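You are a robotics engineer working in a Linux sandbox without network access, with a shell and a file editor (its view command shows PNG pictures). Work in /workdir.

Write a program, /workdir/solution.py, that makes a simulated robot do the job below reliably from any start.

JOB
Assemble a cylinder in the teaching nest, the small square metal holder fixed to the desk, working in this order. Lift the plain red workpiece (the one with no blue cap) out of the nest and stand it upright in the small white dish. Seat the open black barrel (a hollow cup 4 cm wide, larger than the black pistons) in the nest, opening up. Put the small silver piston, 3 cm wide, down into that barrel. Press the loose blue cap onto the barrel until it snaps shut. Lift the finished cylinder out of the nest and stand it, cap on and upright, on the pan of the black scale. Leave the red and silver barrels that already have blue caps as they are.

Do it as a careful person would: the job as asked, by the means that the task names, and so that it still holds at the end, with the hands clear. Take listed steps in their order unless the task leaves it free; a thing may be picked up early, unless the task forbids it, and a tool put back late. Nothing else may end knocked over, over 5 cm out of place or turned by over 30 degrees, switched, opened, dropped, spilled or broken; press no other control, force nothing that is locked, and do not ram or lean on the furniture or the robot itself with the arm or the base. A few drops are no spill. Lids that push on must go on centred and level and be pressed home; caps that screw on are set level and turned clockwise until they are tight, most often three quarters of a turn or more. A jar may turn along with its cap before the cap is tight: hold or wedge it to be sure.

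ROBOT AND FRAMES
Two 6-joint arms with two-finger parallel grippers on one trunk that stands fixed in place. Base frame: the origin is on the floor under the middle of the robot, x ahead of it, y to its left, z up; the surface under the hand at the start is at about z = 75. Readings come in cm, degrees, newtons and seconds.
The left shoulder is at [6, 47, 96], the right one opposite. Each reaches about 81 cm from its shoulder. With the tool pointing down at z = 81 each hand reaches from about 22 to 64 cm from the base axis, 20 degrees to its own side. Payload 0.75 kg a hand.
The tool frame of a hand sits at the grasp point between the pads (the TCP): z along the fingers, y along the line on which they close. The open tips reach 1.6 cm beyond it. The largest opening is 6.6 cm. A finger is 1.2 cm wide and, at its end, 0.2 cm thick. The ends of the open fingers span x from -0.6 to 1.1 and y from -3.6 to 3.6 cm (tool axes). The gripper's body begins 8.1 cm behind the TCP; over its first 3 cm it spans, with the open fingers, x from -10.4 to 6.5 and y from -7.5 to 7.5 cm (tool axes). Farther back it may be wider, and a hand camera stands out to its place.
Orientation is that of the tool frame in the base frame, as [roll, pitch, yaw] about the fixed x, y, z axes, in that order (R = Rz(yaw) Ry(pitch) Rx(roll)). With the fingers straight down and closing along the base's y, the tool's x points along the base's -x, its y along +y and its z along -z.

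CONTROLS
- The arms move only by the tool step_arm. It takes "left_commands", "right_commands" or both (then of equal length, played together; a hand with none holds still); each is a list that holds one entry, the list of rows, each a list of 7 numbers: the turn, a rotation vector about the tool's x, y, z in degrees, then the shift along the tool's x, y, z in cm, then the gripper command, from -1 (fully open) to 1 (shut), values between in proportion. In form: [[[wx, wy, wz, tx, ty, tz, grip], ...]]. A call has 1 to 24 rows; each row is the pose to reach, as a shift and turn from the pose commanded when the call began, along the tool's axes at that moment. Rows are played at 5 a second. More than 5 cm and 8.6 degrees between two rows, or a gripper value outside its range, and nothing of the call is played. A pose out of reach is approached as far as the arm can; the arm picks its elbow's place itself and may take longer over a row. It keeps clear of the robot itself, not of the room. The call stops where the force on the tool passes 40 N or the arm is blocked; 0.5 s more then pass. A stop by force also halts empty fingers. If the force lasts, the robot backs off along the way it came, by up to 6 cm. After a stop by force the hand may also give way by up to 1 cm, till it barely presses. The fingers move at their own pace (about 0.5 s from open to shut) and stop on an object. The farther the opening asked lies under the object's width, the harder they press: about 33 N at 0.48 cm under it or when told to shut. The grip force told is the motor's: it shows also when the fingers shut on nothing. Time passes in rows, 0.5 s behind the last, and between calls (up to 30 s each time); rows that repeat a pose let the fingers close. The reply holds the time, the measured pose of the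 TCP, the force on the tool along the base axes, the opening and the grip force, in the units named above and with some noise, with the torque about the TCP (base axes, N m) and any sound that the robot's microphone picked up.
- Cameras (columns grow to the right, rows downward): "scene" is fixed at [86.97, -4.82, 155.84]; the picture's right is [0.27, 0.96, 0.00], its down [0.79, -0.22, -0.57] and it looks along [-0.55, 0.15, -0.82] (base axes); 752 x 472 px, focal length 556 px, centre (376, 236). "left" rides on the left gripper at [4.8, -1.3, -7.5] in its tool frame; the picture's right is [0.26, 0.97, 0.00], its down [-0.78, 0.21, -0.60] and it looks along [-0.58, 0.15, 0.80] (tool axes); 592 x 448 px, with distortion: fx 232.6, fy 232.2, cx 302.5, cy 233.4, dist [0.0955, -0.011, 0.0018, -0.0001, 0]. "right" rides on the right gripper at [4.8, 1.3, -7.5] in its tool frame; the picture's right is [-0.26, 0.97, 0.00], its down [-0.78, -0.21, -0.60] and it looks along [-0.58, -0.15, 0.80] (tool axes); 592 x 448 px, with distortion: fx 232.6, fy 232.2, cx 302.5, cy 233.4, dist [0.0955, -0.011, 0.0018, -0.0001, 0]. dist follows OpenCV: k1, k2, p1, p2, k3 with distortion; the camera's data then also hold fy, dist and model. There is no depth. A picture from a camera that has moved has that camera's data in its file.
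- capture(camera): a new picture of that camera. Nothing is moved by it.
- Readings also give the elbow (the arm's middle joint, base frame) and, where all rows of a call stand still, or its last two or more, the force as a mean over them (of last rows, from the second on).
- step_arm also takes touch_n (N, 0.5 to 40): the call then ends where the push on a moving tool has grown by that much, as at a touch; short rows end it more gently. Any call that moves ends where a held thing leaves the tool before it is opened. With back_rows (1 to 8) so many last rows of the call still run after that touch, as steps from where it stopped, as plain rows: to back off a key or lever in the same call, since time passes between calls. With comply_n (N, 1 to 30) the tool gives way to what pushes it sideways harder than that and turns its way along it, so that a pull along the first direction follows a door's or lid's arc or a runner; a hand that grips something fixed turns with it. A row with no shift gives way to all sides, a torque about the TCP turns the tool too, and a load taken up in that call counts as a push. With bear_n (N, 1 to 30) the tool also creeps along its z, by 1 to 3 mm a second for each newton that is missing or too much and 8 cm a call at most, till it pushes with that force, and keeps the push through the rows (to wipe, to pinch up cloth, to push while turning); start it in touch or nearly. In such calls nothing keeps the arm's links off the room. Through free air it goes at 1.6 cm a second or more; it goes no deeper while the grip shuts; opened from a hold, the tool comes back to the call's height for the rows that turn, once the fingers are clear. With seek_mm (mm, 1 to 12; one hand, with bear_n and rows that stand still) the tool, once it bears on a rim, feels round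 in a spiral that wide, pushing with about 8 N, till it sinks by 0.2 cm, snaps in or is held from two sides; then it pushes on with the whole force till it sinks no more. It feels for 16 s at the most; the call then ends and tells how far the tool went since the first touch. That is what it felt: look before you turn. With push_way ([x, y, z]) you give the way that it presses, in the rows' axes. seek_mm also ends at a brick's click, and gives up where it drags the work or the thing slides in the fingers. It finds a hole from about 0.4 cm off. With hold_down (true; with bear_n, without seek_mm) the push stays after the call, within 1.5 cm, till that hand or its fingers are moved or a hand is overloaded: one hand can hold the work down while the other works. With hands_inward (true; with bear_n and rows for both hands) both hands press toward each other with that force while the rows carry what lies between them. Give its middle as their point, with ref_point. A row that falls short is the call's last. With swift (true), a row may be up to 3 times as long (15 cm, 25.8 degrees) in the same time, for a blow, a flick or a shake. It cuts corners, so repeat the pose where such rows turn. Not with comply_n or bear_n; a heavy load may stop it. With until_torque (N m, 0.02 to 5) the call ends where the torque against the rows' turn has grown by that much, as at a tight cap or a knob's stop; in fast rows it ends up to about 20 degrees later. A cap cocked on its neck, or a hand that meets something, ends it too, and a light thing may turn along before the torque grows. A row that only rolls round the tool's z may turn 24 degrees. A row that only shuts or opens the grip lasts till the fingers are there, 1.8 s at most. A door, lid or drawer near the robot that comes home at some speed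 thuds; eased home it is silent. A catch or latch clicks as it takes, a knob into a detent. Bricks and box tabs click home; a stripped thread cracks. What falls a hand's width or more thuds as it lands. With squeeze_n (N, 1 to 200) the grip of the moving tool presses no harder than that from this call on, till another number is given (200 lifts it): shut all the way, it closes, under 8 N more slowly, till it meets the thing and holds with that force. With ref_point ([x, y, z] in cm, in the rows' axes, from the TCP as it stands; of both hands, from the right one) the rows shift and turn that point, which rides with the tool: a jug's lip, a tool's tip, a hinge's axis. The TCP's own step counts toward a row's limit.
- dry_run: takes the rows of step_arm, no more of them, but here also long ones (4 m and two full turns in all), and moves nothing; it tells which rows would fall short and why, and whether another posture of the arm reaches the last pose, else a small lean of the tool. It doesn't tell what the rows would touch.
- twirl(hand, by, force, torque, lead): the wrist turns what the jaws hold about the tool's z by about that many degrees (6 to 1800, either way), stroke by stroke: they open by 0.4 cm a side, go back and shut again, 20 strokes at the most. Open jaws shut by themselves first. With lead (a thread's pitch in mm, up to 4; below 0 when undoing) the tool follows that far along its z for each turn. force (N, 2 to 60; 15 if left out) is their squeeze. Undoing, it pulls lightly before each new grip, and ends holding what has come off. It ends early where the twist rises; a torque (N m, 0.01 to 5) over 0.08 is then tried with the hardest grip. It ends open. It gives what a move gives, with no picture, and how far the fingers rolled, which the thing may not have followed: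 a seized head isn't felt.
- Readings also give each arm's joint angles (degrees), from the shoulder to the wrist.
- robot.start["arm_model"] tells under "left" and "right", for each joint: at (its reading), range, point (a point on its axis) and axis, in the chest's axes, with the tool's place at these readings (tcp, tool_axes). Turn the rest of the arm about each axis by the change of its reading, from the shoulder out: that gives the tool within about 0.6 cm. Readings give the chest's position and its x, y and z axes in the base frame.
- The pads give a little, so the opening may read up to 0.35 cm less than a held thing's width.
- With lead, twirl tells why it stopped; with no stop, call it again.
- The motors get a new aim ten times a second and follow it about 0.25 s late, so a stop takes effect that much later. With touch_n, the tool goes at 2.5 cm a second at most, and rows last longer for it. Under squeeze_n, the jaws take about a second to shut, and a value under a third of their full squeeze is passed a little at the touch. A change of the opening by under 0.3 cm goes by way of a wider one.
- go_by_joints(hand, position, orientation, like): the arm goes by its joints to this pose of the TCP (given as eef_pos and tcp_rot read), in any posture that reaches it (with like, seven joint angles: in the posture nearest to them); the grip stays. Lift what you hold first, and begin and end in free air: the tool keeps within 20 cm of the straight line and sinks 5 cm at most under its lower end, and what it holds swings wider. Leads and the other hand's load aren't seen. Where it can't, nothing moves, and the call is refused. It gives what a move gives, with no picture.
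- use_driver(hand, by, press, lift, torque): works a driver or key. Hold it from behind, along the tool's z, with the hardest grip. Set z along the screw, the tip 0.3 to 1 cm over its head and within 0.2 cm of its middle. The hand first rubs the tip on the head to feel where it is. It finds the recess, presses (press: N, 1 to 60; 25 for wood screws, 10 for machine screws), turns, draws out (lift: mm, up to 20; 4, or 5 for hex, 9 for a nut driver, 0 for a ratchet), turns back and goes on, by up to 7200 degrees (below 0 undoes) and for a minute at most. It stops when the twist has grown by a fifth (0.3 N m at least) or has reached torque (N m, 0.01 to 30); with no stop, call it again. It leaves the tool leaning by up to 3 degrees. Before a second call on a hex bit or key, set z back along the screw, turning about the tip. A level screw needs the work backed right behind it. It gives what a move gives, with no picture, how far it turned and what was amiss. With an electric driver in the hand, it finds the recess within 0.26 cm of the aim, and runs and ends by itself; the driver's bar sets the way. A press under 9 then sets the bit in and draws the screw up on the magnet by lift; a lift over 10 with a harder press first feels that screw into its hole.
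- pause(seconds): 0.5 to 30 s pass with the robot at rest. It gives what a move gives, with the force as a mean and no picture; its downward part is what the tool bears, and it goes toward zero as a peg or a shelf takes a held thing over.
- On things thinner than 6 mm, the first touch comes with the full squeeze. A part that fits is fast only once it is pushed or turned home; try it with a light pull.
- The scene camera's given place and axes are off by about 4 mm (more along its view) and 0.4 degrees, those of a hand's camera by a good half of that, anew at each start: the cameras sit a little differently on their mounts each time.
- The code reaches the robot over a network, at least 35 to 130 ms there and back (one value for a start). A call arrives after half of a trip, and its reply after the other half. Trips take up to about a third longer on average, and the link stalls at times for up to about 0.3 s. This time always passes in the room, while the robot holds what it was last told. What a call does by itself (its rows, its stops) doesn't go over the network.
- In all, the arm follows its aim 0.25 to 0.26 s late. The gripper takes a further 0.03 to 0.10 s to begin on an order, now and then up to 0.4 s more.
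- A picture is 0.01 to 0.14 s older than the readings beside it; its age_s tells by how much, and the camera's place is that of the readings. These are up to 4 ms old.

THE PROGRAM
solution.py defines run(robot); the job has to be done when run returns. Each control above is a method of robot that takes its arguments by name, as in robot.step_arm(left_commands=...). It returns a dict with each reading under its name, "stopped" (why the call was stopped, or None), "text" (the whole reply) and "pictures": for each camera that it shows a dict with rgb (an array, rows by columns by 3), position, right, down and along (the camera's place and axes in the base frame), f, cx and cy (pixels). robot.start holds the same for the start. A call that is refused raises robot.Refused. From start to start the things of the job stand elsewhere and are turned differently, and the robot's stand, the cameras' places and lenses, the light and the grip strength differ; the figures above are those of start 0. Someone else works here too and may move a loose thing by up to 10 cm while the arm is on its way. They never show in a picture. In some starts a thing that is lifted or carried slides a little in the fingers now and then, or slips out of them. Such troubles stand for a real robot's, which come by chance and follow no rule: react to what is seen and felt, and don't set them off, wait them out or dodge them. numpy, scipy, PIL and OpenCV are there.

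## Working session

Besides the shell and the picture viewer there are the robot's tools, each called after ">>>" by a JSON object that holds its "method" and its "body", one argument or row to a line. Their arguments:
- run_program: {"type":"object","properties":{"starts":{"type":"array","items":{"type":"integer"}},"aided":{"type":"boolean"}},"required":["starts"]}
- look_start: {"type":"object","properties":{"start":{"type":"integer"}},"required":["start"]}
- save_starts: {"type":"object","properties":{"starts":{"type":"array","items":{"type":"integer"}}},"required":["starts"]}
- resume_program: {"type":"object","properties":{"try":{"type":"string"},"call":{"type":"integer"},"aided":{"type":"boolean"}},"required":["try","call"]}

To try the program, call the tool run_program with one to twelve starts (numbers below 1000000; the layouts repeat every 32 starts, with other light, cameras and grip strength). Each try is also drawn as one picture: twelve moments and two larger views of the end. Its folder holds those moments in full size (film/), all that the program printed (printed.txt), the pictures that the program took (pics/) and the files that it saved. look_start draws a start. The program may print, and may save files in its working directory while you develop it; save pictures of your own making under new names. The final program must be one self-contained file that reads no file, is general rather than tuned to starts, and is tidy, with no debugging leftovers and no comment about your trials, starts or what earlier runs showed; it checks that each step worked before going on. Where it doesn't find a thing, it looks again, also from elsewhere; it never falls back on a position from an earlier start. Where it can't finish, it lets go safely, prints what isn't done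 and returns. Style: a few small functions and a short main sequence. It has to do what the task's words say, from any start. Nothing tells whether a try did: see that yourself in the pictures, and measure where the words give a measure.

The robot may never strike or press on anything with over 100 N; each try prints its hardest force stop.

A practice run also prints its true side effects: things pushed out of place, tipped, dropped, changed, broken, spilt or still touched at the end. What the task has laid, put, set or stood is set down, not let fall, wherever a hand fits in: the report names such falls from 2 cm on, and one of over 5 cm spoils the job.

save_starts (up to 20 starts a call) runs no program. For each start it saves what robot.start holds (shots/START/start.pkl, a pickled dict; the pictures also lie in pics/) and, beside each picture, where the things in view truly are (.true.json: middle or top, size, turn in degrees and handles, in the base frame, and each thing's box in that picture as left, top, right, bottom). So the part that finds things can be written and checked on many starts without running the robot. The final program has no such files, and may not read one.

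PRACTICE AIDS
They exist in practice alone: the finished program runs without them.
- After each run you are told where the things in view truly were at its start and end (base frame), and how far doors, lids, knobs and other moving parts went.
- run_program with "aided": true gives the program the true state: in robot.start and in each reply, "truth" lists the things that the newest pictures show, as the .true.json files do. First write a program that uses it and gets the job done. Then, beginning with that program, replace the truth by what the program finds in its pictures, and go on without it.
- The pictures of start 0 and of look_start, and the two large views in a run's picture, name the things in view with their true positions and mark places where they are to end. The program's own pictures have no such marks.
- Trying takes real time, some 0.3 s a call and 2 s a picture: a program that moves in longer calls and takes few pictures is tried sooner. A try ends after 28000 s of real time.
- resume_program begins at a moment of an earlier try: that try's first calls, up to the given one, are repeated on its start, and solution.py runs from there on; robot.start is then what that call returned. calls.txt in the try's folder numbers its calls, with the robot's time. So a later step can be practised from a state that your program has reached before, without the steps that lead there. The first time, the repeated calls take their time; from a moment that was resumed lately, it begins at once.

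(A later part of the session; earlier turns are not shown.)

>>> {"method": "run_program", "body": {
  "starts": [230,238,253,245,248,249,250,244,224,227,233,241]
}}

```text
start 230: the program ran to its end; ended at 429 s after 214 calls; force stops 0; side effects: none; picture: runs/044_start230/film.png
truly, at the start (base frame, cm): red workpiece middle [53.1, -6.2, 80.0], turned 115.0 degrees; white weighing dish top [45.3, -6.7, 75.2], turned -111.0 degrees; black cylinder barrel middle [63.8, -23.0, 76.2], turned -133.0 degrees; teaching nest on the desk top [53.5, -6.5, 78.8], turned -90.0 degrees; silver piston middle [64.7, -8.5, 76.4], turned -90.0 degrees; black cylinder barrel top [63.8, -23.0, 75.3], turned -133.0 degrees; parts scale pan top [63.8, 13.0, 76.8], turned -90.0 degrees; parts scale tare button middle [53.4, 7.5, 76.9], slid to -0.0 (shut 0.0, open 0.2); white weighing dish middle [45.3, -6.7, 75.6], turned -111.0 degrees; blue barrel cap middle [55.0, -16.0, 77.8], turned -90.0 degrees; blue barrel cap middle [55.0, -24.0, 77.8], turned -90.0 degrees; silver cylinder barrel middle [55.0, -16.0, 76.2], turned -90.0 degrees; red cylinder barrel middle [55.0, -24.0, 76.2], turned -90.0 degrees; marker pen middle [59.0, 0.0, 75.9], turned -2.0 degrees; parts scale middle [62.0, 13.0, 75.9], turned -90.0 degrees; grey workpiece pallet middle [59.5, -40.0, 75.6], turned -90.0 degrees
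truly, at the end (base frame, cm): red workpiece middle [45.6, -6.4, 76.6], turned 133.0 degrees; white weighing dish top [45.5, -6.5, 75.2], turned -111.0 degrees; black cylinder barrel middle [61.7, 10.7, 78.0], turned -144.0 degrees; teaching nest on the desk top [53.5, -6.5, 78.8], turned -90.0 degrees; black cylinder barrel top [61.7, 10.7, 77.1], turned -144.0 degrees; parts scale pan top [63.8, 13.0, 76.8], turned -90.0 degrees; blue barrel cap middle [55.0, -24.0, 77.8], turned -90.0 degrees; red cylinder barrel middle [55.0, -24.0, 76.2], turned -90.0 degrees; blue barrel cap middle [55.0, -16.0, 77.8], turned -90.0 degrees; grey workpiece pallet middle [59.5, -40.0, 75.6], turned -90.0 degrees; silver cylinder barrel middle [55.0, -16.0, 76.2], turned -90.0 degrees; white weighing dish middle [45.5, -6.5, 75.6], turned -111.0 degrees; parts scale tare button middle [53.4, 7.5, 76.9], slid to -0.0 (shut 0.0, open 0.2); blue barrel cap middle [61.7, 10.7, 79.6], turned -84.0 degrees; parts scale middle [62.0, 13.0, 75.9], turned -90.0 degrees; cross screwdriver middle [53.5, -64.0, 76.5], turned -87.0 degrees
truly, parts that move: parts scale tare button slides from 0 (shut) to 2 (open) mm: -0 at the start, -0 to -0 on the way, -0 at the end; feed key slides from 0 (shut) to 2 (open) mm: -0 at the start, -0 to -0 on the way, -0 at the end; swing key slides from 0 (shut) to 2 (open) mm: -0 at the start, -0 to -0 on the way, -0 at the end
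The cylinder is assembled and stands on the scale.

start 238: the program ran to its end; ended at 360 s after 195 calls; force stops 0; side effects: none; picture: runs/044_start238/film.png
truly, at the start (base frame, cm): red workpiece middle [53.5, -6.5, 80.0], turned -90.0 degrees; white weighing dish top [38.8, 0.7, 75.2], turned -31.0 degrees; black cylinder barrel middle [61.9, -21.0, 76.2], turned 92.0 degrees; teaching nest on the desk top [53.5, -6.5, 78.8], turned -90.0 degrees; silver piston middle [64.7, -8.5, 76.4], turned -90.0 degrees; black cylinder barrel top [61.9, -21.0, 75.3], turned 92.0 degrees; parts scale pan top [63.8, 13.0, 76.8], turned -90.0 degrees; blue barrel cap middle [55.0, -24.0, 77.8], turned -90.0 degrees; blue barrel cap middle [55.0, -16.0, 77.8], turned -90.0 degrees; red cylinder barrel middle [55.0, -24.0, 76.2], turned -90.0 degrees; silver cylinder barrel middle [55.0, -16.0, 76.2], turned -90.0 degrees; white weighing dish middle [38.8, 0.7, 75.6], turned -31.0 degrees; parts scale tare button middle [53.4, 7.5, 76.9], slid to -0.0 (shut 0.0, open 0.2); grey workpiece pallet middle [59.5, -40.0, 75.6], turned -90.0 degrees; marker pen middle [59.0, 0.0, 75.9], turned -2.0 degrees; yellow piston tray middle [67.0, -11.0, 75.8], turned -90.0 degrees
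truly, at the end (base frame, cm): red workpiece middle [39.3, 1.1, 76.6], turned -60.0 degrees; white weighing dish top [39.0, 0.9, 75.2], turned -31.0 degrees; black cylinder barrel middle [62.7, 13.0, 78.0], turned 73.0 degrees; teaching nest on the desk top [53.5, -6.5, 78.8], turned -90.0 degrees; black cylinder barrel top [62.7, 13.0, 77.1], turned 73.0 degrees; parts scale pan top [63.8, 13.0, 76.8], turned -90.0 degrees; blue barrel cap middle [55.0, -24.0, 77.8], turned -90.0 degrees; red cylinder barrel middle [55.0, -24.0, 76.2], turned -90.0 degrees; blue barrel cap middle [55.0, -16.0, 77.8], turned -90.0 degrees; grey workpiece pallet middle [59.5, -40.0, 75.6], turned -90.0 degrees; silver cylinder barrel middle [55.0, -16.0, 76.2], turned -90.0 degrees; parts scale tare button middle [53.4, 7.5, 76.9], slid to -0.0 (shut 0.0, open 0.2); blue barrel cap middle [62.8, 13.0, 79.6], turned -77.0 degrees; white weighing dish middle [39.0, 0.9, 75.6], turned -31.0 degrees; parts scale middle [62.0, 13.0, 75.9], turned -90.0 degrees; cross screwdriver middle [53.5, -64.0, 76.5], turned -87.0 degrees
truly, parts that move: parts scale tare button slides from 0 (shut) to 2 (open) mm: -0 at the start, -0 to -0 on the way, -0 at the end; feed key slides from 0 (shut) to 2 (open) mm: -0 at the start, -0 to -0 on the way, -0 at the end
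The cylinder is assembled and stands on the scale.

start 253: the program ran to its end; ended at 576 s after 281 calls; force stops 0; side effects: none; picture: runs/044_start253/film.png
truly, at the start (base frame, cm): red workpiece middle [53.5, -6.5, 80.0], turned -90.0 degrees; white weighing dish top [40.9, 2.8, 75.2], turned -147.0 degrees; black cylinder barrel middle [63.5, -22.7, 76.2], turned 106.0 degrees; teaching nest on the desk top [53.5, -6.5, 78.8], turned -90.0 degrees; silver piston middle [64.7, -8.5, 76.4], turned -90.0 degrees; black cylinder barrel top [63.5, -22.7, 75.3], turned 106.0 degrees; parts scale pan top [63.8, 13.0, 76.8], turned -90.0 degrees; white weighing dish middle [40.9, 2.8, 75.6], turned -147.0 degrees; parts scale tare button middle [53.4, 7.5, 76.9], slid to -0.0 (shut 0.0, open 0.2); blue barrel cap middle [55.0, -16.0, 77.8], turned -90.0 degrees; blue barrel cap middle [55.0, -24.0, 77.8], turned -90.0 degrees; silver cylinder barrel middle [55.0, -16.0, 76.2], turned -90.0 degrees; red cylinder barrel middle [55.0, -24.0, 76.2], turned -90.0 degrees; marker pen middle [59.0, 0.0, 75.9], turned -2.0 degrees; parts scale middle [62.0, 13.0, 75.9], turned -90.0 degrees
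truly, at the end (base frame, cm): red workpiece middle [40.0, 3.7, 76.6], turned -101.0 degrees; white weighing dish top [39.8, 3.9, 75.2], turned -135.0 degrees; black cylinder barrel middle [61.5, 12.9, 78.0], turned 94.0 degrees; teaching nest on the desk top [53.5, -6.5, 78.8], turned -90.0 degrees; black cylinder barrel top [61.5, 12.9, 77.1], turned 94.0 degrees; parts scale pan top [63.8, 13.0, 76.8], turned -90.0 degrees; blue barrel cap middle [55.0, -24.0, 77.8], turned -90.0 degrees; red cylinder barrel middle [55.0, -24.0, 76.2], turned -90.0 degrees; blue barrel cap middle [55.0, -16.0, 77.8], turned -90.0 degrees; grey workpiece pallet middle [59.5, -40.0, 75.6], turned -90.0 degrees; silver cylinder barrel middle [55.0, -16.0, 76.2], turned -90.0 degrees; white weighing dish middle [39.8, 3.9, 75.6], turned -135.0 degrees; blue barrel cap middle [61.5, 12.9, 79.6], turned -80.0 degrees; parts scale tare button middle [53.4, 7.5, 76.9], slid to -0.0 (shut 0.0, open 0.2); parts scale middle [62.0, 13.0, 75.9], turned -90.0 degrees; cross screwdriver middle [53.5, -64.0, 76.5], turned -87.0 degrees
truly, parts that move: parts scale tare button slides from 0 (shut) to 2 (open) mm: -0 at the start, -0 to -0 on the way, -0 at the end; feed key slides from 0 (shut) to 2 (open) mm: -0 at the start, -0 to -0 on the way, -0 at the end; swing key slides from 0 (shut) to 2 (open) mm: -0 at the start, -0 to -0 on the way, -0 at the end
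Setback: the right arm was stopped: stopped in row 11 (right hand): the held thing left the tool; the commanded pose is now the measured one
Setback: the red workpiece is not at [40.7  3.5 75.4]
Setback: the white dish is not at [40.7  3.5 75.2]
Setback: the red workpiece is not at [40.7  3.5 75.4]
The cylinder is assembled and stands on the scale.

start 245: the program ran to its end; ended at 427 s after 208 calls; force stops 0; side effects: none; picture: runs/044_start245/film.png
truly, at the start (base frame, cm): red workpiece middle [48.5, -6.5, 80.0], turned -90.0 degrees; white weighing dish top [38.0, 15.1, 75.2], turned 139.0 degrees; black cylinder barrel middle [57.3, -24.8, 76.2], turned 59.0 degrees; teaching nest on the desk top [48.5, -6.5, 78.8], turned -90.0 degrees; silver piston middle [59.7, -8.5, 76.4], turned -90.0 degrees; black cylinder barrel top [57.3, -24.8, 75.3], turned 59.0 degrees; parts scale pan top [58.8, 13.0, 76.8], turned -90.0 degrees; white weighing dish middle [38.0, 15.1, 75.6], turned 139.0 degrees; parts scale tare button middle [48.4, 7.5, 76.9], slid to -0.0 (shut 0.0, open 0.2); parts scale middle [57.0, 13.0, 75.9], turned -90.0 degrees; marker pen middle [54.0, 0.0, 75.9], turned -2.0 degrees; blue barrel cap middle [50.0, -16.0, 77.8], turned -90.0 degrees; blue barrel cap middle [50.0, -24.0, 77.8], turned -90.0 degrees; silver cylinder barrel middle [50.0, -16.0, 76.2], turned -90.0 degrees; red cylinder barrel middle [50.0, -24.0, 76.2], turned -90.0 degrees; yellow piston tray middle [62.0, -11.0, 75.8], turned -90.0 degrees
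truly, at the end (base frame, cm): red workpiece middle [37.7, 16.6, 76.6], turned -140.0 degrees; white weighing dish top [38.0, 15.1, 75.2], turned 139.0 degrees; black cylinder barrel middle [57.6, 14.1, 78.0], turned 121.0 degrees; teaching nest on the desk top [48.5, -6.5, 78.8], turned -90.0 degrees; black cylinder barrel top [57.6, 14.1, 77.1], turned 121.0 degrees; parts scale pan top [58.8, 13.0, 76.8], turned -90.0 degrees; blue barrel cap middle [50.0, -24.0, 77.8], turned -90.0 degrees; red cylinder barrel middle [50.0, -24.0, 76.2], turned -90.0 degrees; white weighing dish middle [38.0, 15.1, 75.6], turned 139.0 degrees; grey workpiece pallet middle [54.5, -40.0, 75.6], turned -90.0 degrees; blue barrel cap middle [50.0, -16.0, 77.8], turned -90.0 degrees; silver cylinder barrel middle [50.0, -16.0, 76.2], turned -90.0 degrees; blue barrel cap middle [57.6, 14.1, 79.6], turned -34.0 degrees; parts scale tare button middle [48.4, 7.5, 76.9], slid to -0.0 (shut 0.0, open 0.2); parts scale middle [57.0, 13.0, 75.9], turned -90.0 degrees; cross screwdriver middle [48.5, -64.0, 76.5], turned -87.0 degrees
truly, parts that move: parts scale tare button slides from 0 (shut) to 2 (open) mm: -0 at the start, -0 to -0 on the way, -0 at the end; feed key slides from 0 (shut) to 2 (open) mm: -0 at the start, -0 to -0 on the way, -0 at the end; swing key slides from 0 (shut) to 2 (open) mm: -0 at the start, -0 to -0 on the way, -0 at the end; test key slides from 0 (shut) to 2 (open) mm: -0 at the start, -0 to -0 on the way, -0 at the end
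The cylinder is assembled and stands on the scale.

start 248: the program ran to its end; ended at 385 s after 215 calls; force stops 0; side effects: none; picture: runs/044_start248/film.png
truly, at the start (base frame, cm): red workpiece middle [48.5, 3.5, 80.0], turned -90.0 degrees; white weighing dish top [37.5, 10.4, 75.2], turned -126.0 degrees; black cylinder barrel middle [44.4, -11.7, 76.2], turned -101.0 degrees; teaching nest on the desk top [48.5, 3.5, 78.8], turned -90.0 degrees; silver piston middle [59.7, 1.5, 76.4], turned -90.0 degrees; black cylinder barrel top [44.4, -11.7, 75.3], turned -101.0 degrees; parts scale pan top [58.8, 23.0, 76.8], turned -90.0 degrees; blue barrel cap middle [50.0, -14.0, 77.8], turned -90.0 degrees; blue barrel cap middle [50.0, -6.0, 77.8], turned -90.0 degrees; red cylinder barrel middle [50.0, -14.0, 76.2], turned -90.0 degrees; silver cylinder barrel middle [50.0, -6.0, 76.2], turned -90.0 degrees; white weighing dish middle [37.5, 10.4, 75.6], turned -126.0 degrees; parts scale tare button middle [48.4, 17.5, 76.9], slid to -0.0 (shut 0.0, open 0.2); grey workpiece pallet middle [54.5, -30.0, 75.6], turned -90.0 degrees; marker pen middle [54.0, 10.0, 75.9], turned -2.0 degrees; yellow piston tray middle [62.0, -1.0, 75.8], turned -90.0 degrees
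truly, at the end (base frame, cm): red workpiece middle [38.0, 9.6, 76.6], turned -141.0 degrees; white weighing dish top [37.6, 10.3, 75.2], turned -126.0 degrees; black cylinder barrel middle [57.0, 21.7, 78.0], turned -47.0 degrees; teaching nest on the desk top [48.5, 3.5, 78.8], turned -90.0 degrees; black cylinder barrel top [57.0, 21.7, 77.1], turned -47.0 degrees; parts scale pan top [58.8, 23.0, 76.8], turned -90.0 degrees; parts scale tare button middle [48.4, 17.5, 76.9], slid to -0.0 (shut 0.0, open 0.2); grey workpiece pallet middle [54.5, -30.0, 75.6], turned -90.0 degrees; blue barrel cap middle [57.0, 21.7, 79.6], turned -36.0 degrees; cross screwdriver middle [48.5, -54.0, 76.5], turned -87.0 degrees; blue barrel cap middle [50.0, -14.0, 77.8], turned -90.0 degrees; parts scale middle [57.0, 23.0, 75.9], turned -90.0 degrees; white weighing dish middle [37.6, 10.3, 75.6], turned -126.0 degrees; red cylinder barrel middle [50.0, -14.0, 76.2], turned -90.0 degrees; blue barrel cap middle [50.0, -6.0, 77.8], turned -90.0 degrees; marker pen middle [54.0, 10.0, 75.9], turned -2.0 degrees
truly, parts that move: parts scale tare button slides from 0 (shut) to 2 (open) mm: -0 at the start, -0 to -0 on the way, -0 at the end; feed key slides from 0 (shut) to 2 (open) mm: -0 at the start, -0 to -0 on the way, -0 at the end
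The cylinder is assembled and stands on the scale.

start 249: the program ran to its end; ended at 319 s after 184 calls; force stops 0; side effects: none; picture: runs/044_start249/film.png
truly, at the start (base frame, cm): red workpiece middle [48.5, -6.5, 80.0], turned -90.0 degrees; white weighing dish top [38.2, -1.8, 75.2], turned 9.0 degrees; black cylinder barrel middle [57.7, -22.8, 76.2], turned 3.0 degrees; teaching nest on the desk top [48.5, -6.5, 78.8], turned -90.0 degrees; silver piston middle [59.7, -8.5, 76.4], turned -90.0 degrees; black cylinder barrel top [57.7, -22.8, 75.3], turned 3.0 degrees; parts scale pan top [58.8, 13.0, 76.8], turned -90.0 degrees; white weighing dish middle [38.2, -1.8, 75.6], turned 9.0 degrees; parts scale tare button middle [48.4, 7.5, 76.9], slid to -0.0 (shut 0.0, open 0.2); marker pen middle [54.0, 0.0, 75.9], turned -2.0 degrees; blue barrel cap middle [50.0, -24.0, 77.8], turned -90.0 degrees; red cylinder barrel middle [50.0, -24.0, 76.2], turned -90.0 degrees; blue barrel cap middle [50.0, -16.0, 77.8], turned -90.0 degrees; parts scale middle [57.0, 13.0, 75.9], turned -90.0 degrees; silver cylinder barrel middle [50.0, -16.0, 76.2], turned -90.0 degrees; grey workpiece pallet middle [54.5, -40.0, 75.6], turned -90.0 degrees
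truly, at the end (base frame, cm): red workpiece middle [38.4, -1.6, 76.6], turned -64.0 degrees; white weighing dish top [38.3, -1.7, 75.2], turned 9.0 degrees; black cylinder barrel middle [57.5, 12.9, 78.0], turned 62.0 degrees; teaching nest on the desk top [48.5, -6.5, 78.8], turned -90.0 degrees; black cylinder barrel top [57.5, 12.9, 77.1], turned 62.0 degrees; parts scale pan top [58.8, 13.0, 76.8], turned -90.0 degrees; blue barrel cap middle [50.0, -24.0, 77.8], turned -90.0 degrees; red cylinder barrel middle [50.0, -24.0, 76.2], turned -90.0 degrees; grey workpiece pallet middle [54.5, -40.0, 75.6], turned -90.0 degrees; blue barrel cap middle [50.0, -16.0, 77.8], turned -90.0 degrees; silver cylinder barrel middle [50.0, -16.0, 76.2], turned -90.0 degrees; blue barrel cap middle [57.5, 12.9, 79.6], turned -37.0 degrees; parts scale tare button middle [48.4, 7.5, 76.9], slid to -0.0 (shut 0.0, open 0.2); parts scale middle [57.0, 13.0, 75.9], turned -90.0 degrees; cross screwdriver middle [48.5, -64.0, 76.5], turned -87.0 degrees; feed key middle [68.9, -38.0, 78.4], slid to -0.0 (shut 0.0, open 0.2)
truly, parts that move: parts scale tare button slides from 0 (shut) to 2 (open) mm: -0 at the start, -0 to -0 on the way, -0 at the end; feed key slides from 0 (shut) to 2 (open) mm: -0 at the start, -0 to -0 on the way, -0 at the end
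The cylinder is assembled and stands on the scale.

start 250: the program ran to its end; ended at 319 s after 178 calls; force stops 0; side effects: none; picture: runs/044_start250/film.png
truly, at the start (base frame, cm): red workpiece middle [48.5, 3.5, 80.0], turned -90.0 degrees; white weighing dish top [33.6, 17.8, 75.2], turned -2.0 degrees; black cylinder barrel middle [56.6, -11.0, 76.2], turned 84.0 degrees; teaching nest on the desk top [48.5, 3.5, 78.8], turned -90.0 degrees; silver piston middle [59.7, 1.5, 76.4], turned -90.0 degrees; black cylinder barrel top [56.6, -11.0, 75.3], turned 84.0 degrees; parts scale pan top [58.8, 23.0, 76.8], turned -90.0 degrees; white weighing dish middle [33.6, 17.8, 75.6], turned -2.0 degrees; parts scale tare button middle [48.4, 17.5, 76.9], slid to -0.0 (shut 0.0, open 0.2); marker pen middle [54.0, 10.0, 75.9], turned -2.0 degrees; blue barrel cap middle [50.0, -14.0, 77.8], turned -90.0 degrees; blue barrel cap middle [50.0, -6.0, 77.8], turned -90.0 degrees; red cylinder barrel middle [50.0, -14.0, 76.2], turned -90.0 degrees; silver cylinder barrel middle [50.0, -6.0, 76.2], turned -90.0 degrees; parts scale middle [57.0, 23.0, 75.9], turned -90.0 degrees; yellow piston tray middle [62.0, -1.0, 75.8], turned -90.0 degrees
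truly, at the end (base frame, cm): red workpiece middle [34.0, 17.7, 76.6], turned -61.0 degrees; white weighing dish top [33.7, 17.8, 75.2], turned -2.0 degrees; black cylinder barrel middle [57.0, 22.0, 78.0], turned 85.0 degrees; teaching nest on the desk top [48.5, 3.5, 78.8], turned -90.0 degrees; black cylinder barrel top [57.0, 22.0, 77.1], turned 85.0 degrees; parts scale pan top [58.8, 23.0, 76.8], turned -90.0 degrees; white weighing dish middle [33.7, 17.8, 75.6], turned -2.0 degrees; parts scale tare button middle [48.4, 17.5, 76.9], slid to -0.0 (shut 0.0, open 0.2); grey workpiece pallet middle [54.5, -30.0, 75.6], turned -90.0 degrees; blue barrel cap middle [57.0, 22.0, 79.6], turned -36.0 degrees; blue barrel cap middle [50.0, -14.0, 77.8], turned -90.0 degrees; cross screwdriver middle [48.5, -54.0, 76.5], turned -87.0 degrees; parts scale middle [57.0, 23.0, 75.9], turned -90.0 degrees; red cylinder barrel middle [50.0, -14.0, 76.2], turned -90.0 degrees; blue barrel cap middle [50.0, -6.0, 77.8], turned -90.0 degrees; marker pen middle [54.0, 10.0, 75.9], turned -2.0 degrees
truly, parts that move: parts scale tare button slides from 0 (shut) to 2 (open) mm: -0 at the start, -0 to -0 on the way, -0 at the end; feed key slides from 0 (shut) to 2 (open) mm: -0 at the start, -0 to -0 on the way, -0 at the end
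The cylinder is assembled and stands on the scale.

start 244: the program ran to its end; ended at 806 s after 302 calls; force stops 1, the hardest at 40 N; side effects: black barrel was dropped, not set down; black cylinder barrel was let fall 6 cm into its place; picture: runs/044_start244/film.png
truly, at the start (base frame, cm): red workpiece middle [48.5, 3.5, 80.0], turned -90.0 degrees; white weighing dish top [35.5, 24.4, 75.2], turned 124.0 degrees; black cylinder barrel middle [59.0, -11.1, 76.2], turned 15.0 degrees; teaching nest on the desk top [48.5, 3.5, 78.8], turned -90.0 degrees; silver piston middle [59.7, 1.5, 76.4], turned -90.0 degrees; black cylinder barrel top [59.0, -11.1, 75.3], turned 15.0 degrees; parts scale pan top [58.8, 23.0, 76.8], turned -90.0 degrees; blue barrel cap middle [50.0, -14.0, 77.8], turned -90.0 degrees; blue barrel cap middle [50.0, -6.0, 77.8], turned -90.0 degrees; red cylinder barrel middle [50.0, -14.0, 76.2], turned -90.0 degrees; silver cylinder barrel middle [50.0, -6.0, 76.2], turned -90.0 degrees; white weighing dish middle [35.5, 24.4, 75.6], turned 124.0 degrees; parts scale tare button middle [48.4, 17.5, 76.9], slid to -0.0 (shut 0.0, open 0.2); grey workpiece pallet middle [54.5, -30.0, 75.6], turned -90.0 degrees; marker pen middle [54.0, 10.0, 75.9], turned -2.0 degrees; parts scale middle [57.0, 23.0, 75.9], turned -90.0 degrees
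truly, at the end (base frame, cm): red workpiece middle [35.8, 24.1, 76.6], turned -54.0 degrees; white weighing dish top [35.6, 24.4, 75.2], turned 124.0 degrees; black cylinder barrel middle [53.3, 0.7, 76.5], turned -104.0 degrees; teaching nest on the desk top [48.5, 3.5, 78.8], turned -90.0 degrees; silver piston middle [59.7, 1.5, 76.4], turned -90.0 degrees; black cylinder barrel top [53.2, 0.7, 75.6], turned -104.0 degrees; parts scale pan top [58.8, 23.0, 76.8], turned -90.0 degrees; white weighing dish middle [35.6, 24.4, 75.6], turned 124.0 degrees; grey workpiece pallet middle [54.5, -30.0, 75.6], turned -90.0 degrees; parts scale tare button middle [48.4, 17.5, 76.9], slid to -0.0 (shut 0.0, open 0.2); cross screwdriver middle [48.5, -54.0, 76.5], turned -87.0 degrees; blue barrel cap middle [50.0, -14.0, 77.8], turned -90.0 degrees; red cylinder barrel middle [50.0, -14.0, 76.2], turned -90.0 degrees; parts scale middle [57.0, 23.0, 75.9], turned -90.0 degrees; blue barrel cap middle [50.0, -6.0, 77.8], turned -90.0 degrees; marker pen middle [54.0, 10.0, 75.9], turned -2.0 degrees
truly, parts that move: parts scale tare button slides from 0 (shut) to 2 (open) mm: -0 at the start, -0 to -0 on the way, -0 at the end; feed key slides from 0 (shut) to 2 (open) mm: -0 at the start, -0 to -0 on the way, -0 at the end
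Setback: the left arm was stopped: stopped in row 8 (left hand): the held thing left the tool; the commanded pose is now the measured one
Setback: the right arm was stopped: stopped in row 18 (right hand): the held thing left the tool; the commanded pose is now the measured one
Setback: the black barrel is not at [47.9  3.  78.8]
Setback: the black barrel is not at [53.5  0.9 74.9]
Setback: the black barrel is not at [47.9  3.  78.8]
Setback: the black barrel is not at [54.1  0.8 75. ]
Setback: the black barrel is not at [47.9  3.  78.8]
Setback: the black barrel is not at [53.9  0.7 75. ]
Setback: the black barrel is not at [47.9  3.  78.8]
Setback: the black barrel is not at [54.   0.7 75. ]
Setback: the black barrel is not at [47.9  3.  78.8]
Setback: the black barrel is not at [53.7  0.8 74.8]
Setback: the black barrel is not at [47.9  3.  78.8]
Setback: the black barrel is not at [53.7  0.7 74.9]
Setback: the black barrel is not at [47.9  3.  78.8]
Setback: the right arm was stopped: stopped in row 14 (right hand): the force on the tool passed its limit at 40 N (the readings are from after the stop); the commanded pose is now the measured one
Setback: the black barrel is not at [47.9  3.  78.8]
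Setback: the black barrel is not at [53.8  0.7 75.1]
Setback: the black barrel is not at [47.9  3.  78.8]
Setback: the black barrel is not at [53.7  0.7 74.9]
Setback: the black barrel is not at [47.9  3.  78.8]
Not done: seat the barrel in the nest; put the piston into the barrel; press the cap onto the barrel; stand the cylinder on the scale

start 224: the program ran to its end; ended at 328 s after 187 calls; force stops 0; side effects: none; picture: runs/044_start224/film.png
truly, at the start (base frame, cm): red workpiece middle [48.5, 3.5, 80.0], turned -90.0 degrees; white weighing dish top [38.7, 11.0, 75.2], turned -53.0 degrees; black cylinder barrel middle [59.0, -11.1, 76.2], turned -79.0 degrees; teaching nest on the desk top [48.5, 3.5, 78.8], turned -90.0 degrees; silver piston middle [59.7, 1.5, 76.4], turned -90.0 degrees; black cylinder barrel top [59.0, -11.1, 75.3], turned -79.0 degrees; parts scale pan top [58.8, 23.0, 76.8], turned -90.0 degrees; blue barrel cap middle [50.0, -14.0, 77.8], turned -90.0 degrees; blue barrel cap middle [50.0, -6.0, 77.8], turned -90.0 degrees; white weighing dish middle [38.7, 11.0, 75.6], turned -53.0 degrees; red cylinder barrel middle [50.0, -14.0, 76.2], turned -90.0 degrees; silver cylinder barrel middle [50.0, -6.0, 76.2], turned -90.0 degrees; parts scale tare button middle [48.4, 17.5, 76.9], slid to -0.0 (shut 0.0, open 0.2); marker pen middle [54.0, 10.0, 75.9], turned -2.0 degrees; grey workpiece pallet middle [54.5, -30.0, 75.6], turned -90.0 degrees; parts scale middle [57.0, 23.0, 75.9], turned -90.0 degrees
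truly, at the end (base frame, cm): red workpiece middle [39.2, 10.7, 76.6], turned -139.0 degrees; white weighing dish top [38.8, 10.8, 75.2], turned -53.0 degrees; black cylinder barrel middle [56.6, 22.7, 78.0], turned -68.0 degrees; teaching nest on the desk top [48.5, 3.5, 78.8], turned -90.0 degrees; black cylinder barrel top [56.6, 22.7, 77.1], turned -68.0 degrees; parts scale pan top [58.8, 23.0, 76.8], turned -90.0 degrees; parts scale tare button middle [48.4, 17.5, 76.9], slid to -0.0 (shut 0.0, open 0.2); blue barrel cap middle [56.6, 22.7, 79.6], turned -34.0 degrees; grey workpiece pallet middle [54.5, -30.0, 75.6], turned -90.0 degrees; cross screwdriver middle [48.5, -54.0, 76.5], turned -87.0 degrees; blue barrel cap middle [50.0, -14.0, 77.8], turned -90.0 degrees; parts scale middle [57.0, 23.0, 75.9], turned -90.0 degrees; white weighing dish middle [38.8, 10.8, 75.6], turned -53.0 degrees; red cylinder barrel middle [50.0, -14.0, 76.2], turned -90.0 degrees; marker pen middle [54.0, 10.0, 75.9], turned -2.0 degrees; blue barrel cap middle [50.0, -6.0, 77.8], turned -90.0 degrees
truly, parts that move: parts scale tare button slides from 0 (shut) to 2 (open) mm: -0 at the start, -0 to -0 on the way, -0 at the end; feed key slides from 0 (shut) to 2 (open) mm: -0 at the start, -0 to -0 on the way, -0 at the end
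The cylinder is assembled and stands on the scale.

start 227: the program ran to its end; ended at 333 s after 186 calls; force stops 0; side effects: none; picture: runs/044_start227/film.png
truly, at the start (base frame, cm): red workpiece middle [48.5, -6.5, 80.0], turned -90.0 degrees; white weighing dish top [28.7, 1.5, 75.2], turned 133.0 degrees; black cylinder barrel middle [57.0, -25.1, 76.2], turned -18.0 degrees; teaching nest on the desk top [48.5, -6.5, 78.8], turned -90.0 degrees; silver piston middle [59.7, -8.5, 76.4], turned -90.0 degrees; black cylinder barrel top [57.0, -25.1, 75.3], turned -18.0 degrees; parts scale pan top [58.8, 13.0, 76.8], turned -90.0 degrees; white weighing dish middle [28.7, 1.5, 75.6], turned 133.0 degrees; parts scale tare button middle [48.4, 7.5, 76.9], slid to -0.0 (shut 0.0, open 0.2); blue barrel cap middle [50.0, -24.0, 77.8], turned -90.0 degrees; blue barrel cap middle [50.0, -16.0, 77.8], turned -90.0 degrees; red cylinder barrel middle [50.0, -24.0, 76.2], turned -90.0 degrees; silver cylinder barrel middle [50.0, -16.0, 76.2], turned -90.0 degrees; marker pen middle [54.0, 0.0, 75.9], turned -2.0 degrees; parts scale middle [57.0, 13.0, 75.9], turned -90.0 degrees; grey workpiece pallet middle [54.5, -40.0, 75.6], turned -90.0 degrees
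truly, at the end (base frame, cm): red workpiece middle [28.9, 1.8, 76.6], turned -54.0 degrees; white weighing dish top [28.7, 1.5, 75.2], turned 133.0 degrees; black cylinder barrel middle [57.4, 12.1, 78.0], turned 27.0 degrees; teaching nest on the desk top [48.5, -6.5, 78.8], turned -90.0 degrees; black cylinder barrel top [57.4, 12.1, 77.1], turned 27.0 degrees; parts scale pan top [58.8, 13.0, 76.8], turned -90.0 degrees; blue barrel cap middle [50.0, -24.0, 77.8], turned -90.0 degrees; red cylinder barrel middle [50.0, -24.0, 76.2], turned -90.0 degrees; grey workpiece pallet middle [54.5, -40.0, 75.6], turned -90.0 degrees; blue barrel cap middle [50.0, -16.0, 77.8], turned -90.0 degrees; silver cylinder barrel middle [50.0, -16.0, 76.2], turned -90.0 degrees; blue barrel cap middle [57.4, 12.1, 79.6], turned -38.0 degrees; parts scale tare button middle [48.4, 7.5, 76.9], slid to -0.0 (shut 0.0, open 0.2); parts scale middle [57.0, 13.0, 75.9], turned -90.0 degrees; cross screwdriver middle [48.5, -64.0, 76.5], turned -87.0 degrees; feed key middle [68.9, -38.0, 78.4], slid to -0.0 (shut 0.0, open 0.2)
truly, parts that move: parts scale tare button slides from 0 (shut) to 2 (open) mm: -0 at the start, -0 to -0 on the way, -0 at the end; feed key slides from 0 (shut) to 2 (open) mm: -0 at the start, -0 to -0 on the way, -0 at the end
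The cylinder is assembled and stands on the scale.

start 233: the program ran to its end; ended at 384 s after 206 calls; force stops 0; side effects: none; picture: runs/044_start233/film.png
truly, at the start (base frame, cm): red workpiece middle [43.5, -1.5, 80.0], turned -90.0 degrees; white weighing dish top [29.6, 6.7, 75.2], turned -127.0 degrees; black cylinder barrel middle [66.5, -19.5, 76.2], turned 108.0 degrees; teaching nest on the desk top [43.5, -1.5, 78.8], turned -90.0 degrees; silver piston middle [54.7, -3.5, 76.4], turned -90.0 degrees; black cylinder barrel top [66.5, -19.5, 75.3], turned 108.0 degrees; parts scale pan top [53.8, 18.0, 76.8], turned -90.0 degrees; parts scale tare button middle [43.4, 12.5, 76.9], slid to -0.0 (shut 0.0, open 0.2); white weighing dish middle [29.6, 6.7, 75.6], turned -127.0 degrees; marker pen middle [49.0, 5.0, 75.9], turned -2.0 degrees; blue barrel cap middle [45.0, -19.0, 77.8], turned -90.0 degrees; blue barrel cap middle [45.0, -11.0, 77.8], turned -90.0 degrees; parts scale middle [52.0, 18.0, 75.9], turned -90.0 degrees; red cylinder barrel middle [45.0, -19.0, 76.2], turned -90.0 degrees; silver cylinder barrel middle [45.0, -11.0, 76.2], turned -90.0 degrees; yellow piston tray middle [57.0, -6.0, 75.8], turned -90.0 degrees
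truly, at the end (base frame, cm): red workpiece middle [29.7, 7.2, 76.6], turned -59.0 degrees; white weighing dish top [29.7, 6.9, 75.2], turned -127.0 degrees; black cylinder barrel middle [52.6, 18.9, 78.0], turned 119.0 degrees; teaching nest on the desk top [43.5, -1.5, 78.8], turned -90.0 degrees; black cylinder barrel top [52.6, 18.9, 77.1], turned 119.0 degrees; parts scale pan top [53.8, 18.0, 76.8], turned -90.0 degrees; grey workpiece pallet middle [49.5, -35.0, 75.6], turned -90.0 degrees; blue barrel cap middle [45.0, -19.0, 77.8], turned -90.0 degrees; red cylinder barrel middle [45.0, -19.0, 76.2], turned -90.0 degrees; blue barrel cap middle [52.6, 18.9, 79.6], turned -64.0 degrees; parts scale tare button middle [43.4, 12.5, 76.9], slid to -0.0 (shut 0.0, open 0.2); parts scale middle [52.0, 18.0, 75.9], turned -90.0 degrees; blue barrel cap middle [45.0, -11.0, 77.8], turned -90.0 degrees; silver cylinder barrel middle [45.0, -11.0, 76.2], turned -90.0 degrees; cross screwdriver middle [43.5, -59.0, 76.5], turned -87.0 degrees; feed key middle [63.9, -33.0, 78.4], slid to -0.0 (shut 0.0, open 0.2)
truly, parts that move: parts scale tare button slides from 0 (shut) to 2 (open) mm: -0 at the start, -0 to -0 on the way, -0 at the end; feed key slides from 0 (shut) to 2 (open) mm: -0 at the start, -0 to -0 on the way, -0 at the end
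Setback: the left arm was stopped: stopped in row 8 (left hand): the held thing left the tool; the commanded pose is now the measured one
The cylinder is assembled and stands on the scale.

start 241: the program ran to its end; ended at 433 s after 208 calls; force stops 0; side effects: none; picture: runs/044_start241/film.png
truly, at the start (base frame, cm): red workpiece middle [48.5, -1.5, 80.0], turned -90.0 degrees; white weighing dish top [26.2, 11.9, 75.2], turned 77.0 degrees; black cylinder barrel middle [70.4, -24.9, 76.2], turned -101.0 degrees; teaching nest on the desk top [48.5, -1.5, 78.8], turned -90.0 degrees; silver piston middle [59.7, -3.5, 76.4], turned -90.0 degrees; black cylinder barrel top [70.4, -24.9, 75.3], turned -101.0 degrees; parts scale pan top [58.8, 18.0, 76.8], turned -90.0 degrees; white weighing dish middle [26.2, 11.9, 75.6], turned 77.0 degrees; blue barrel cap middle [50.0, -19.0, 77.8], turned -90.0 degrees; parts scale tare button middle [48.4, 12.5, 76.9], slid to -0.0 (shut 0.0, open 0.2); red cylinder barrel middle [50.0, -19.0, 76.2], turned -90.0 degrees; blue barrel cap middle [50.0, -11.0, 77.8], turned -90.0 degrees; silver cylinder barrel middle [50.0, -11.0, 76.2], turned -90.0 degrees; marker pen middle [54.0, 5.0, 75.9], turned -2.0 degrees; grey workpiece pallet middle [54.5, -35.0, 75.6], turned -90.0 degrees; parts scale middle [57.0, 18.0, 75.9], turned -90.0 degrees
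truly, at the end (base frame, cm): red workpiece middle [26.4, 12.1, 76.6], turned -51.0 degrees; white weighing dish top [26.2, 12.0, 75.2], turned 77.0 degrees; black cylinder barrel middle [57.8, 17.5, 78.0], turned -97.0 degrees; teaching nest on the desk top [48.5, -1.5, 78.8], turned -90.0 degrees; black cylinder barrel top [57.8, 17.5, 77.1], turned -97.0 degrees; parts scale pan top [58.8, 18.0, 76.8], turned -90.0 degrees; blue barrel cap middle [50.0, -19.0, 77.8], turned -90.0 degrees; grey workpiece pallet middle [54.5, -35.0, 75.6], turned -90.0 degrees; red cylinder barrel middle [50.0, -19.0, 76.2], turned -90.0 degrees; white weighing dish middle [26.2, 12.0, 75.6], turned 77.0 degrees; parts scale tare button middle [48.4, 12.5, 76.9], slid to -0.0 (shut 0.0, open 0.2); blue barrel cap middle [57.8, 17.5, 79.6], turned -62.0 degrees; blue barrel cap middle [50.0, -11.0, 77.8], turned -90.0 degrees; parts scale middle [57.0, 18.0, 75.9], turned -90.0 degrees; silver cylinder barrel middle [50.0, -11.0, 76.2], turned -90.0 degrees; cross screwdriver middle [48.5, -59.0, 76.5], turned -87.0 degrees
truly, parts that move: parts scale tare button slides from 0 (shut) to 2 (open) mm: -0 at the start, -0 to -0 on the way, -0 at the end; feed key slides from 0 (shut) to 2 (open) mm: -0 at the start, -0 to -0 on the way, -0 at the end; swing key slides from 0 (shut) to 2 (open) mm: -0 at the start, -0 to -0 on the way, -0 at the end; test key slides from 0 (shut) to 2 (open) mm: -0 at the start, -0 to -0 on the way, -0 at the end
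The cylinder is assembled and stands on the scale.
```

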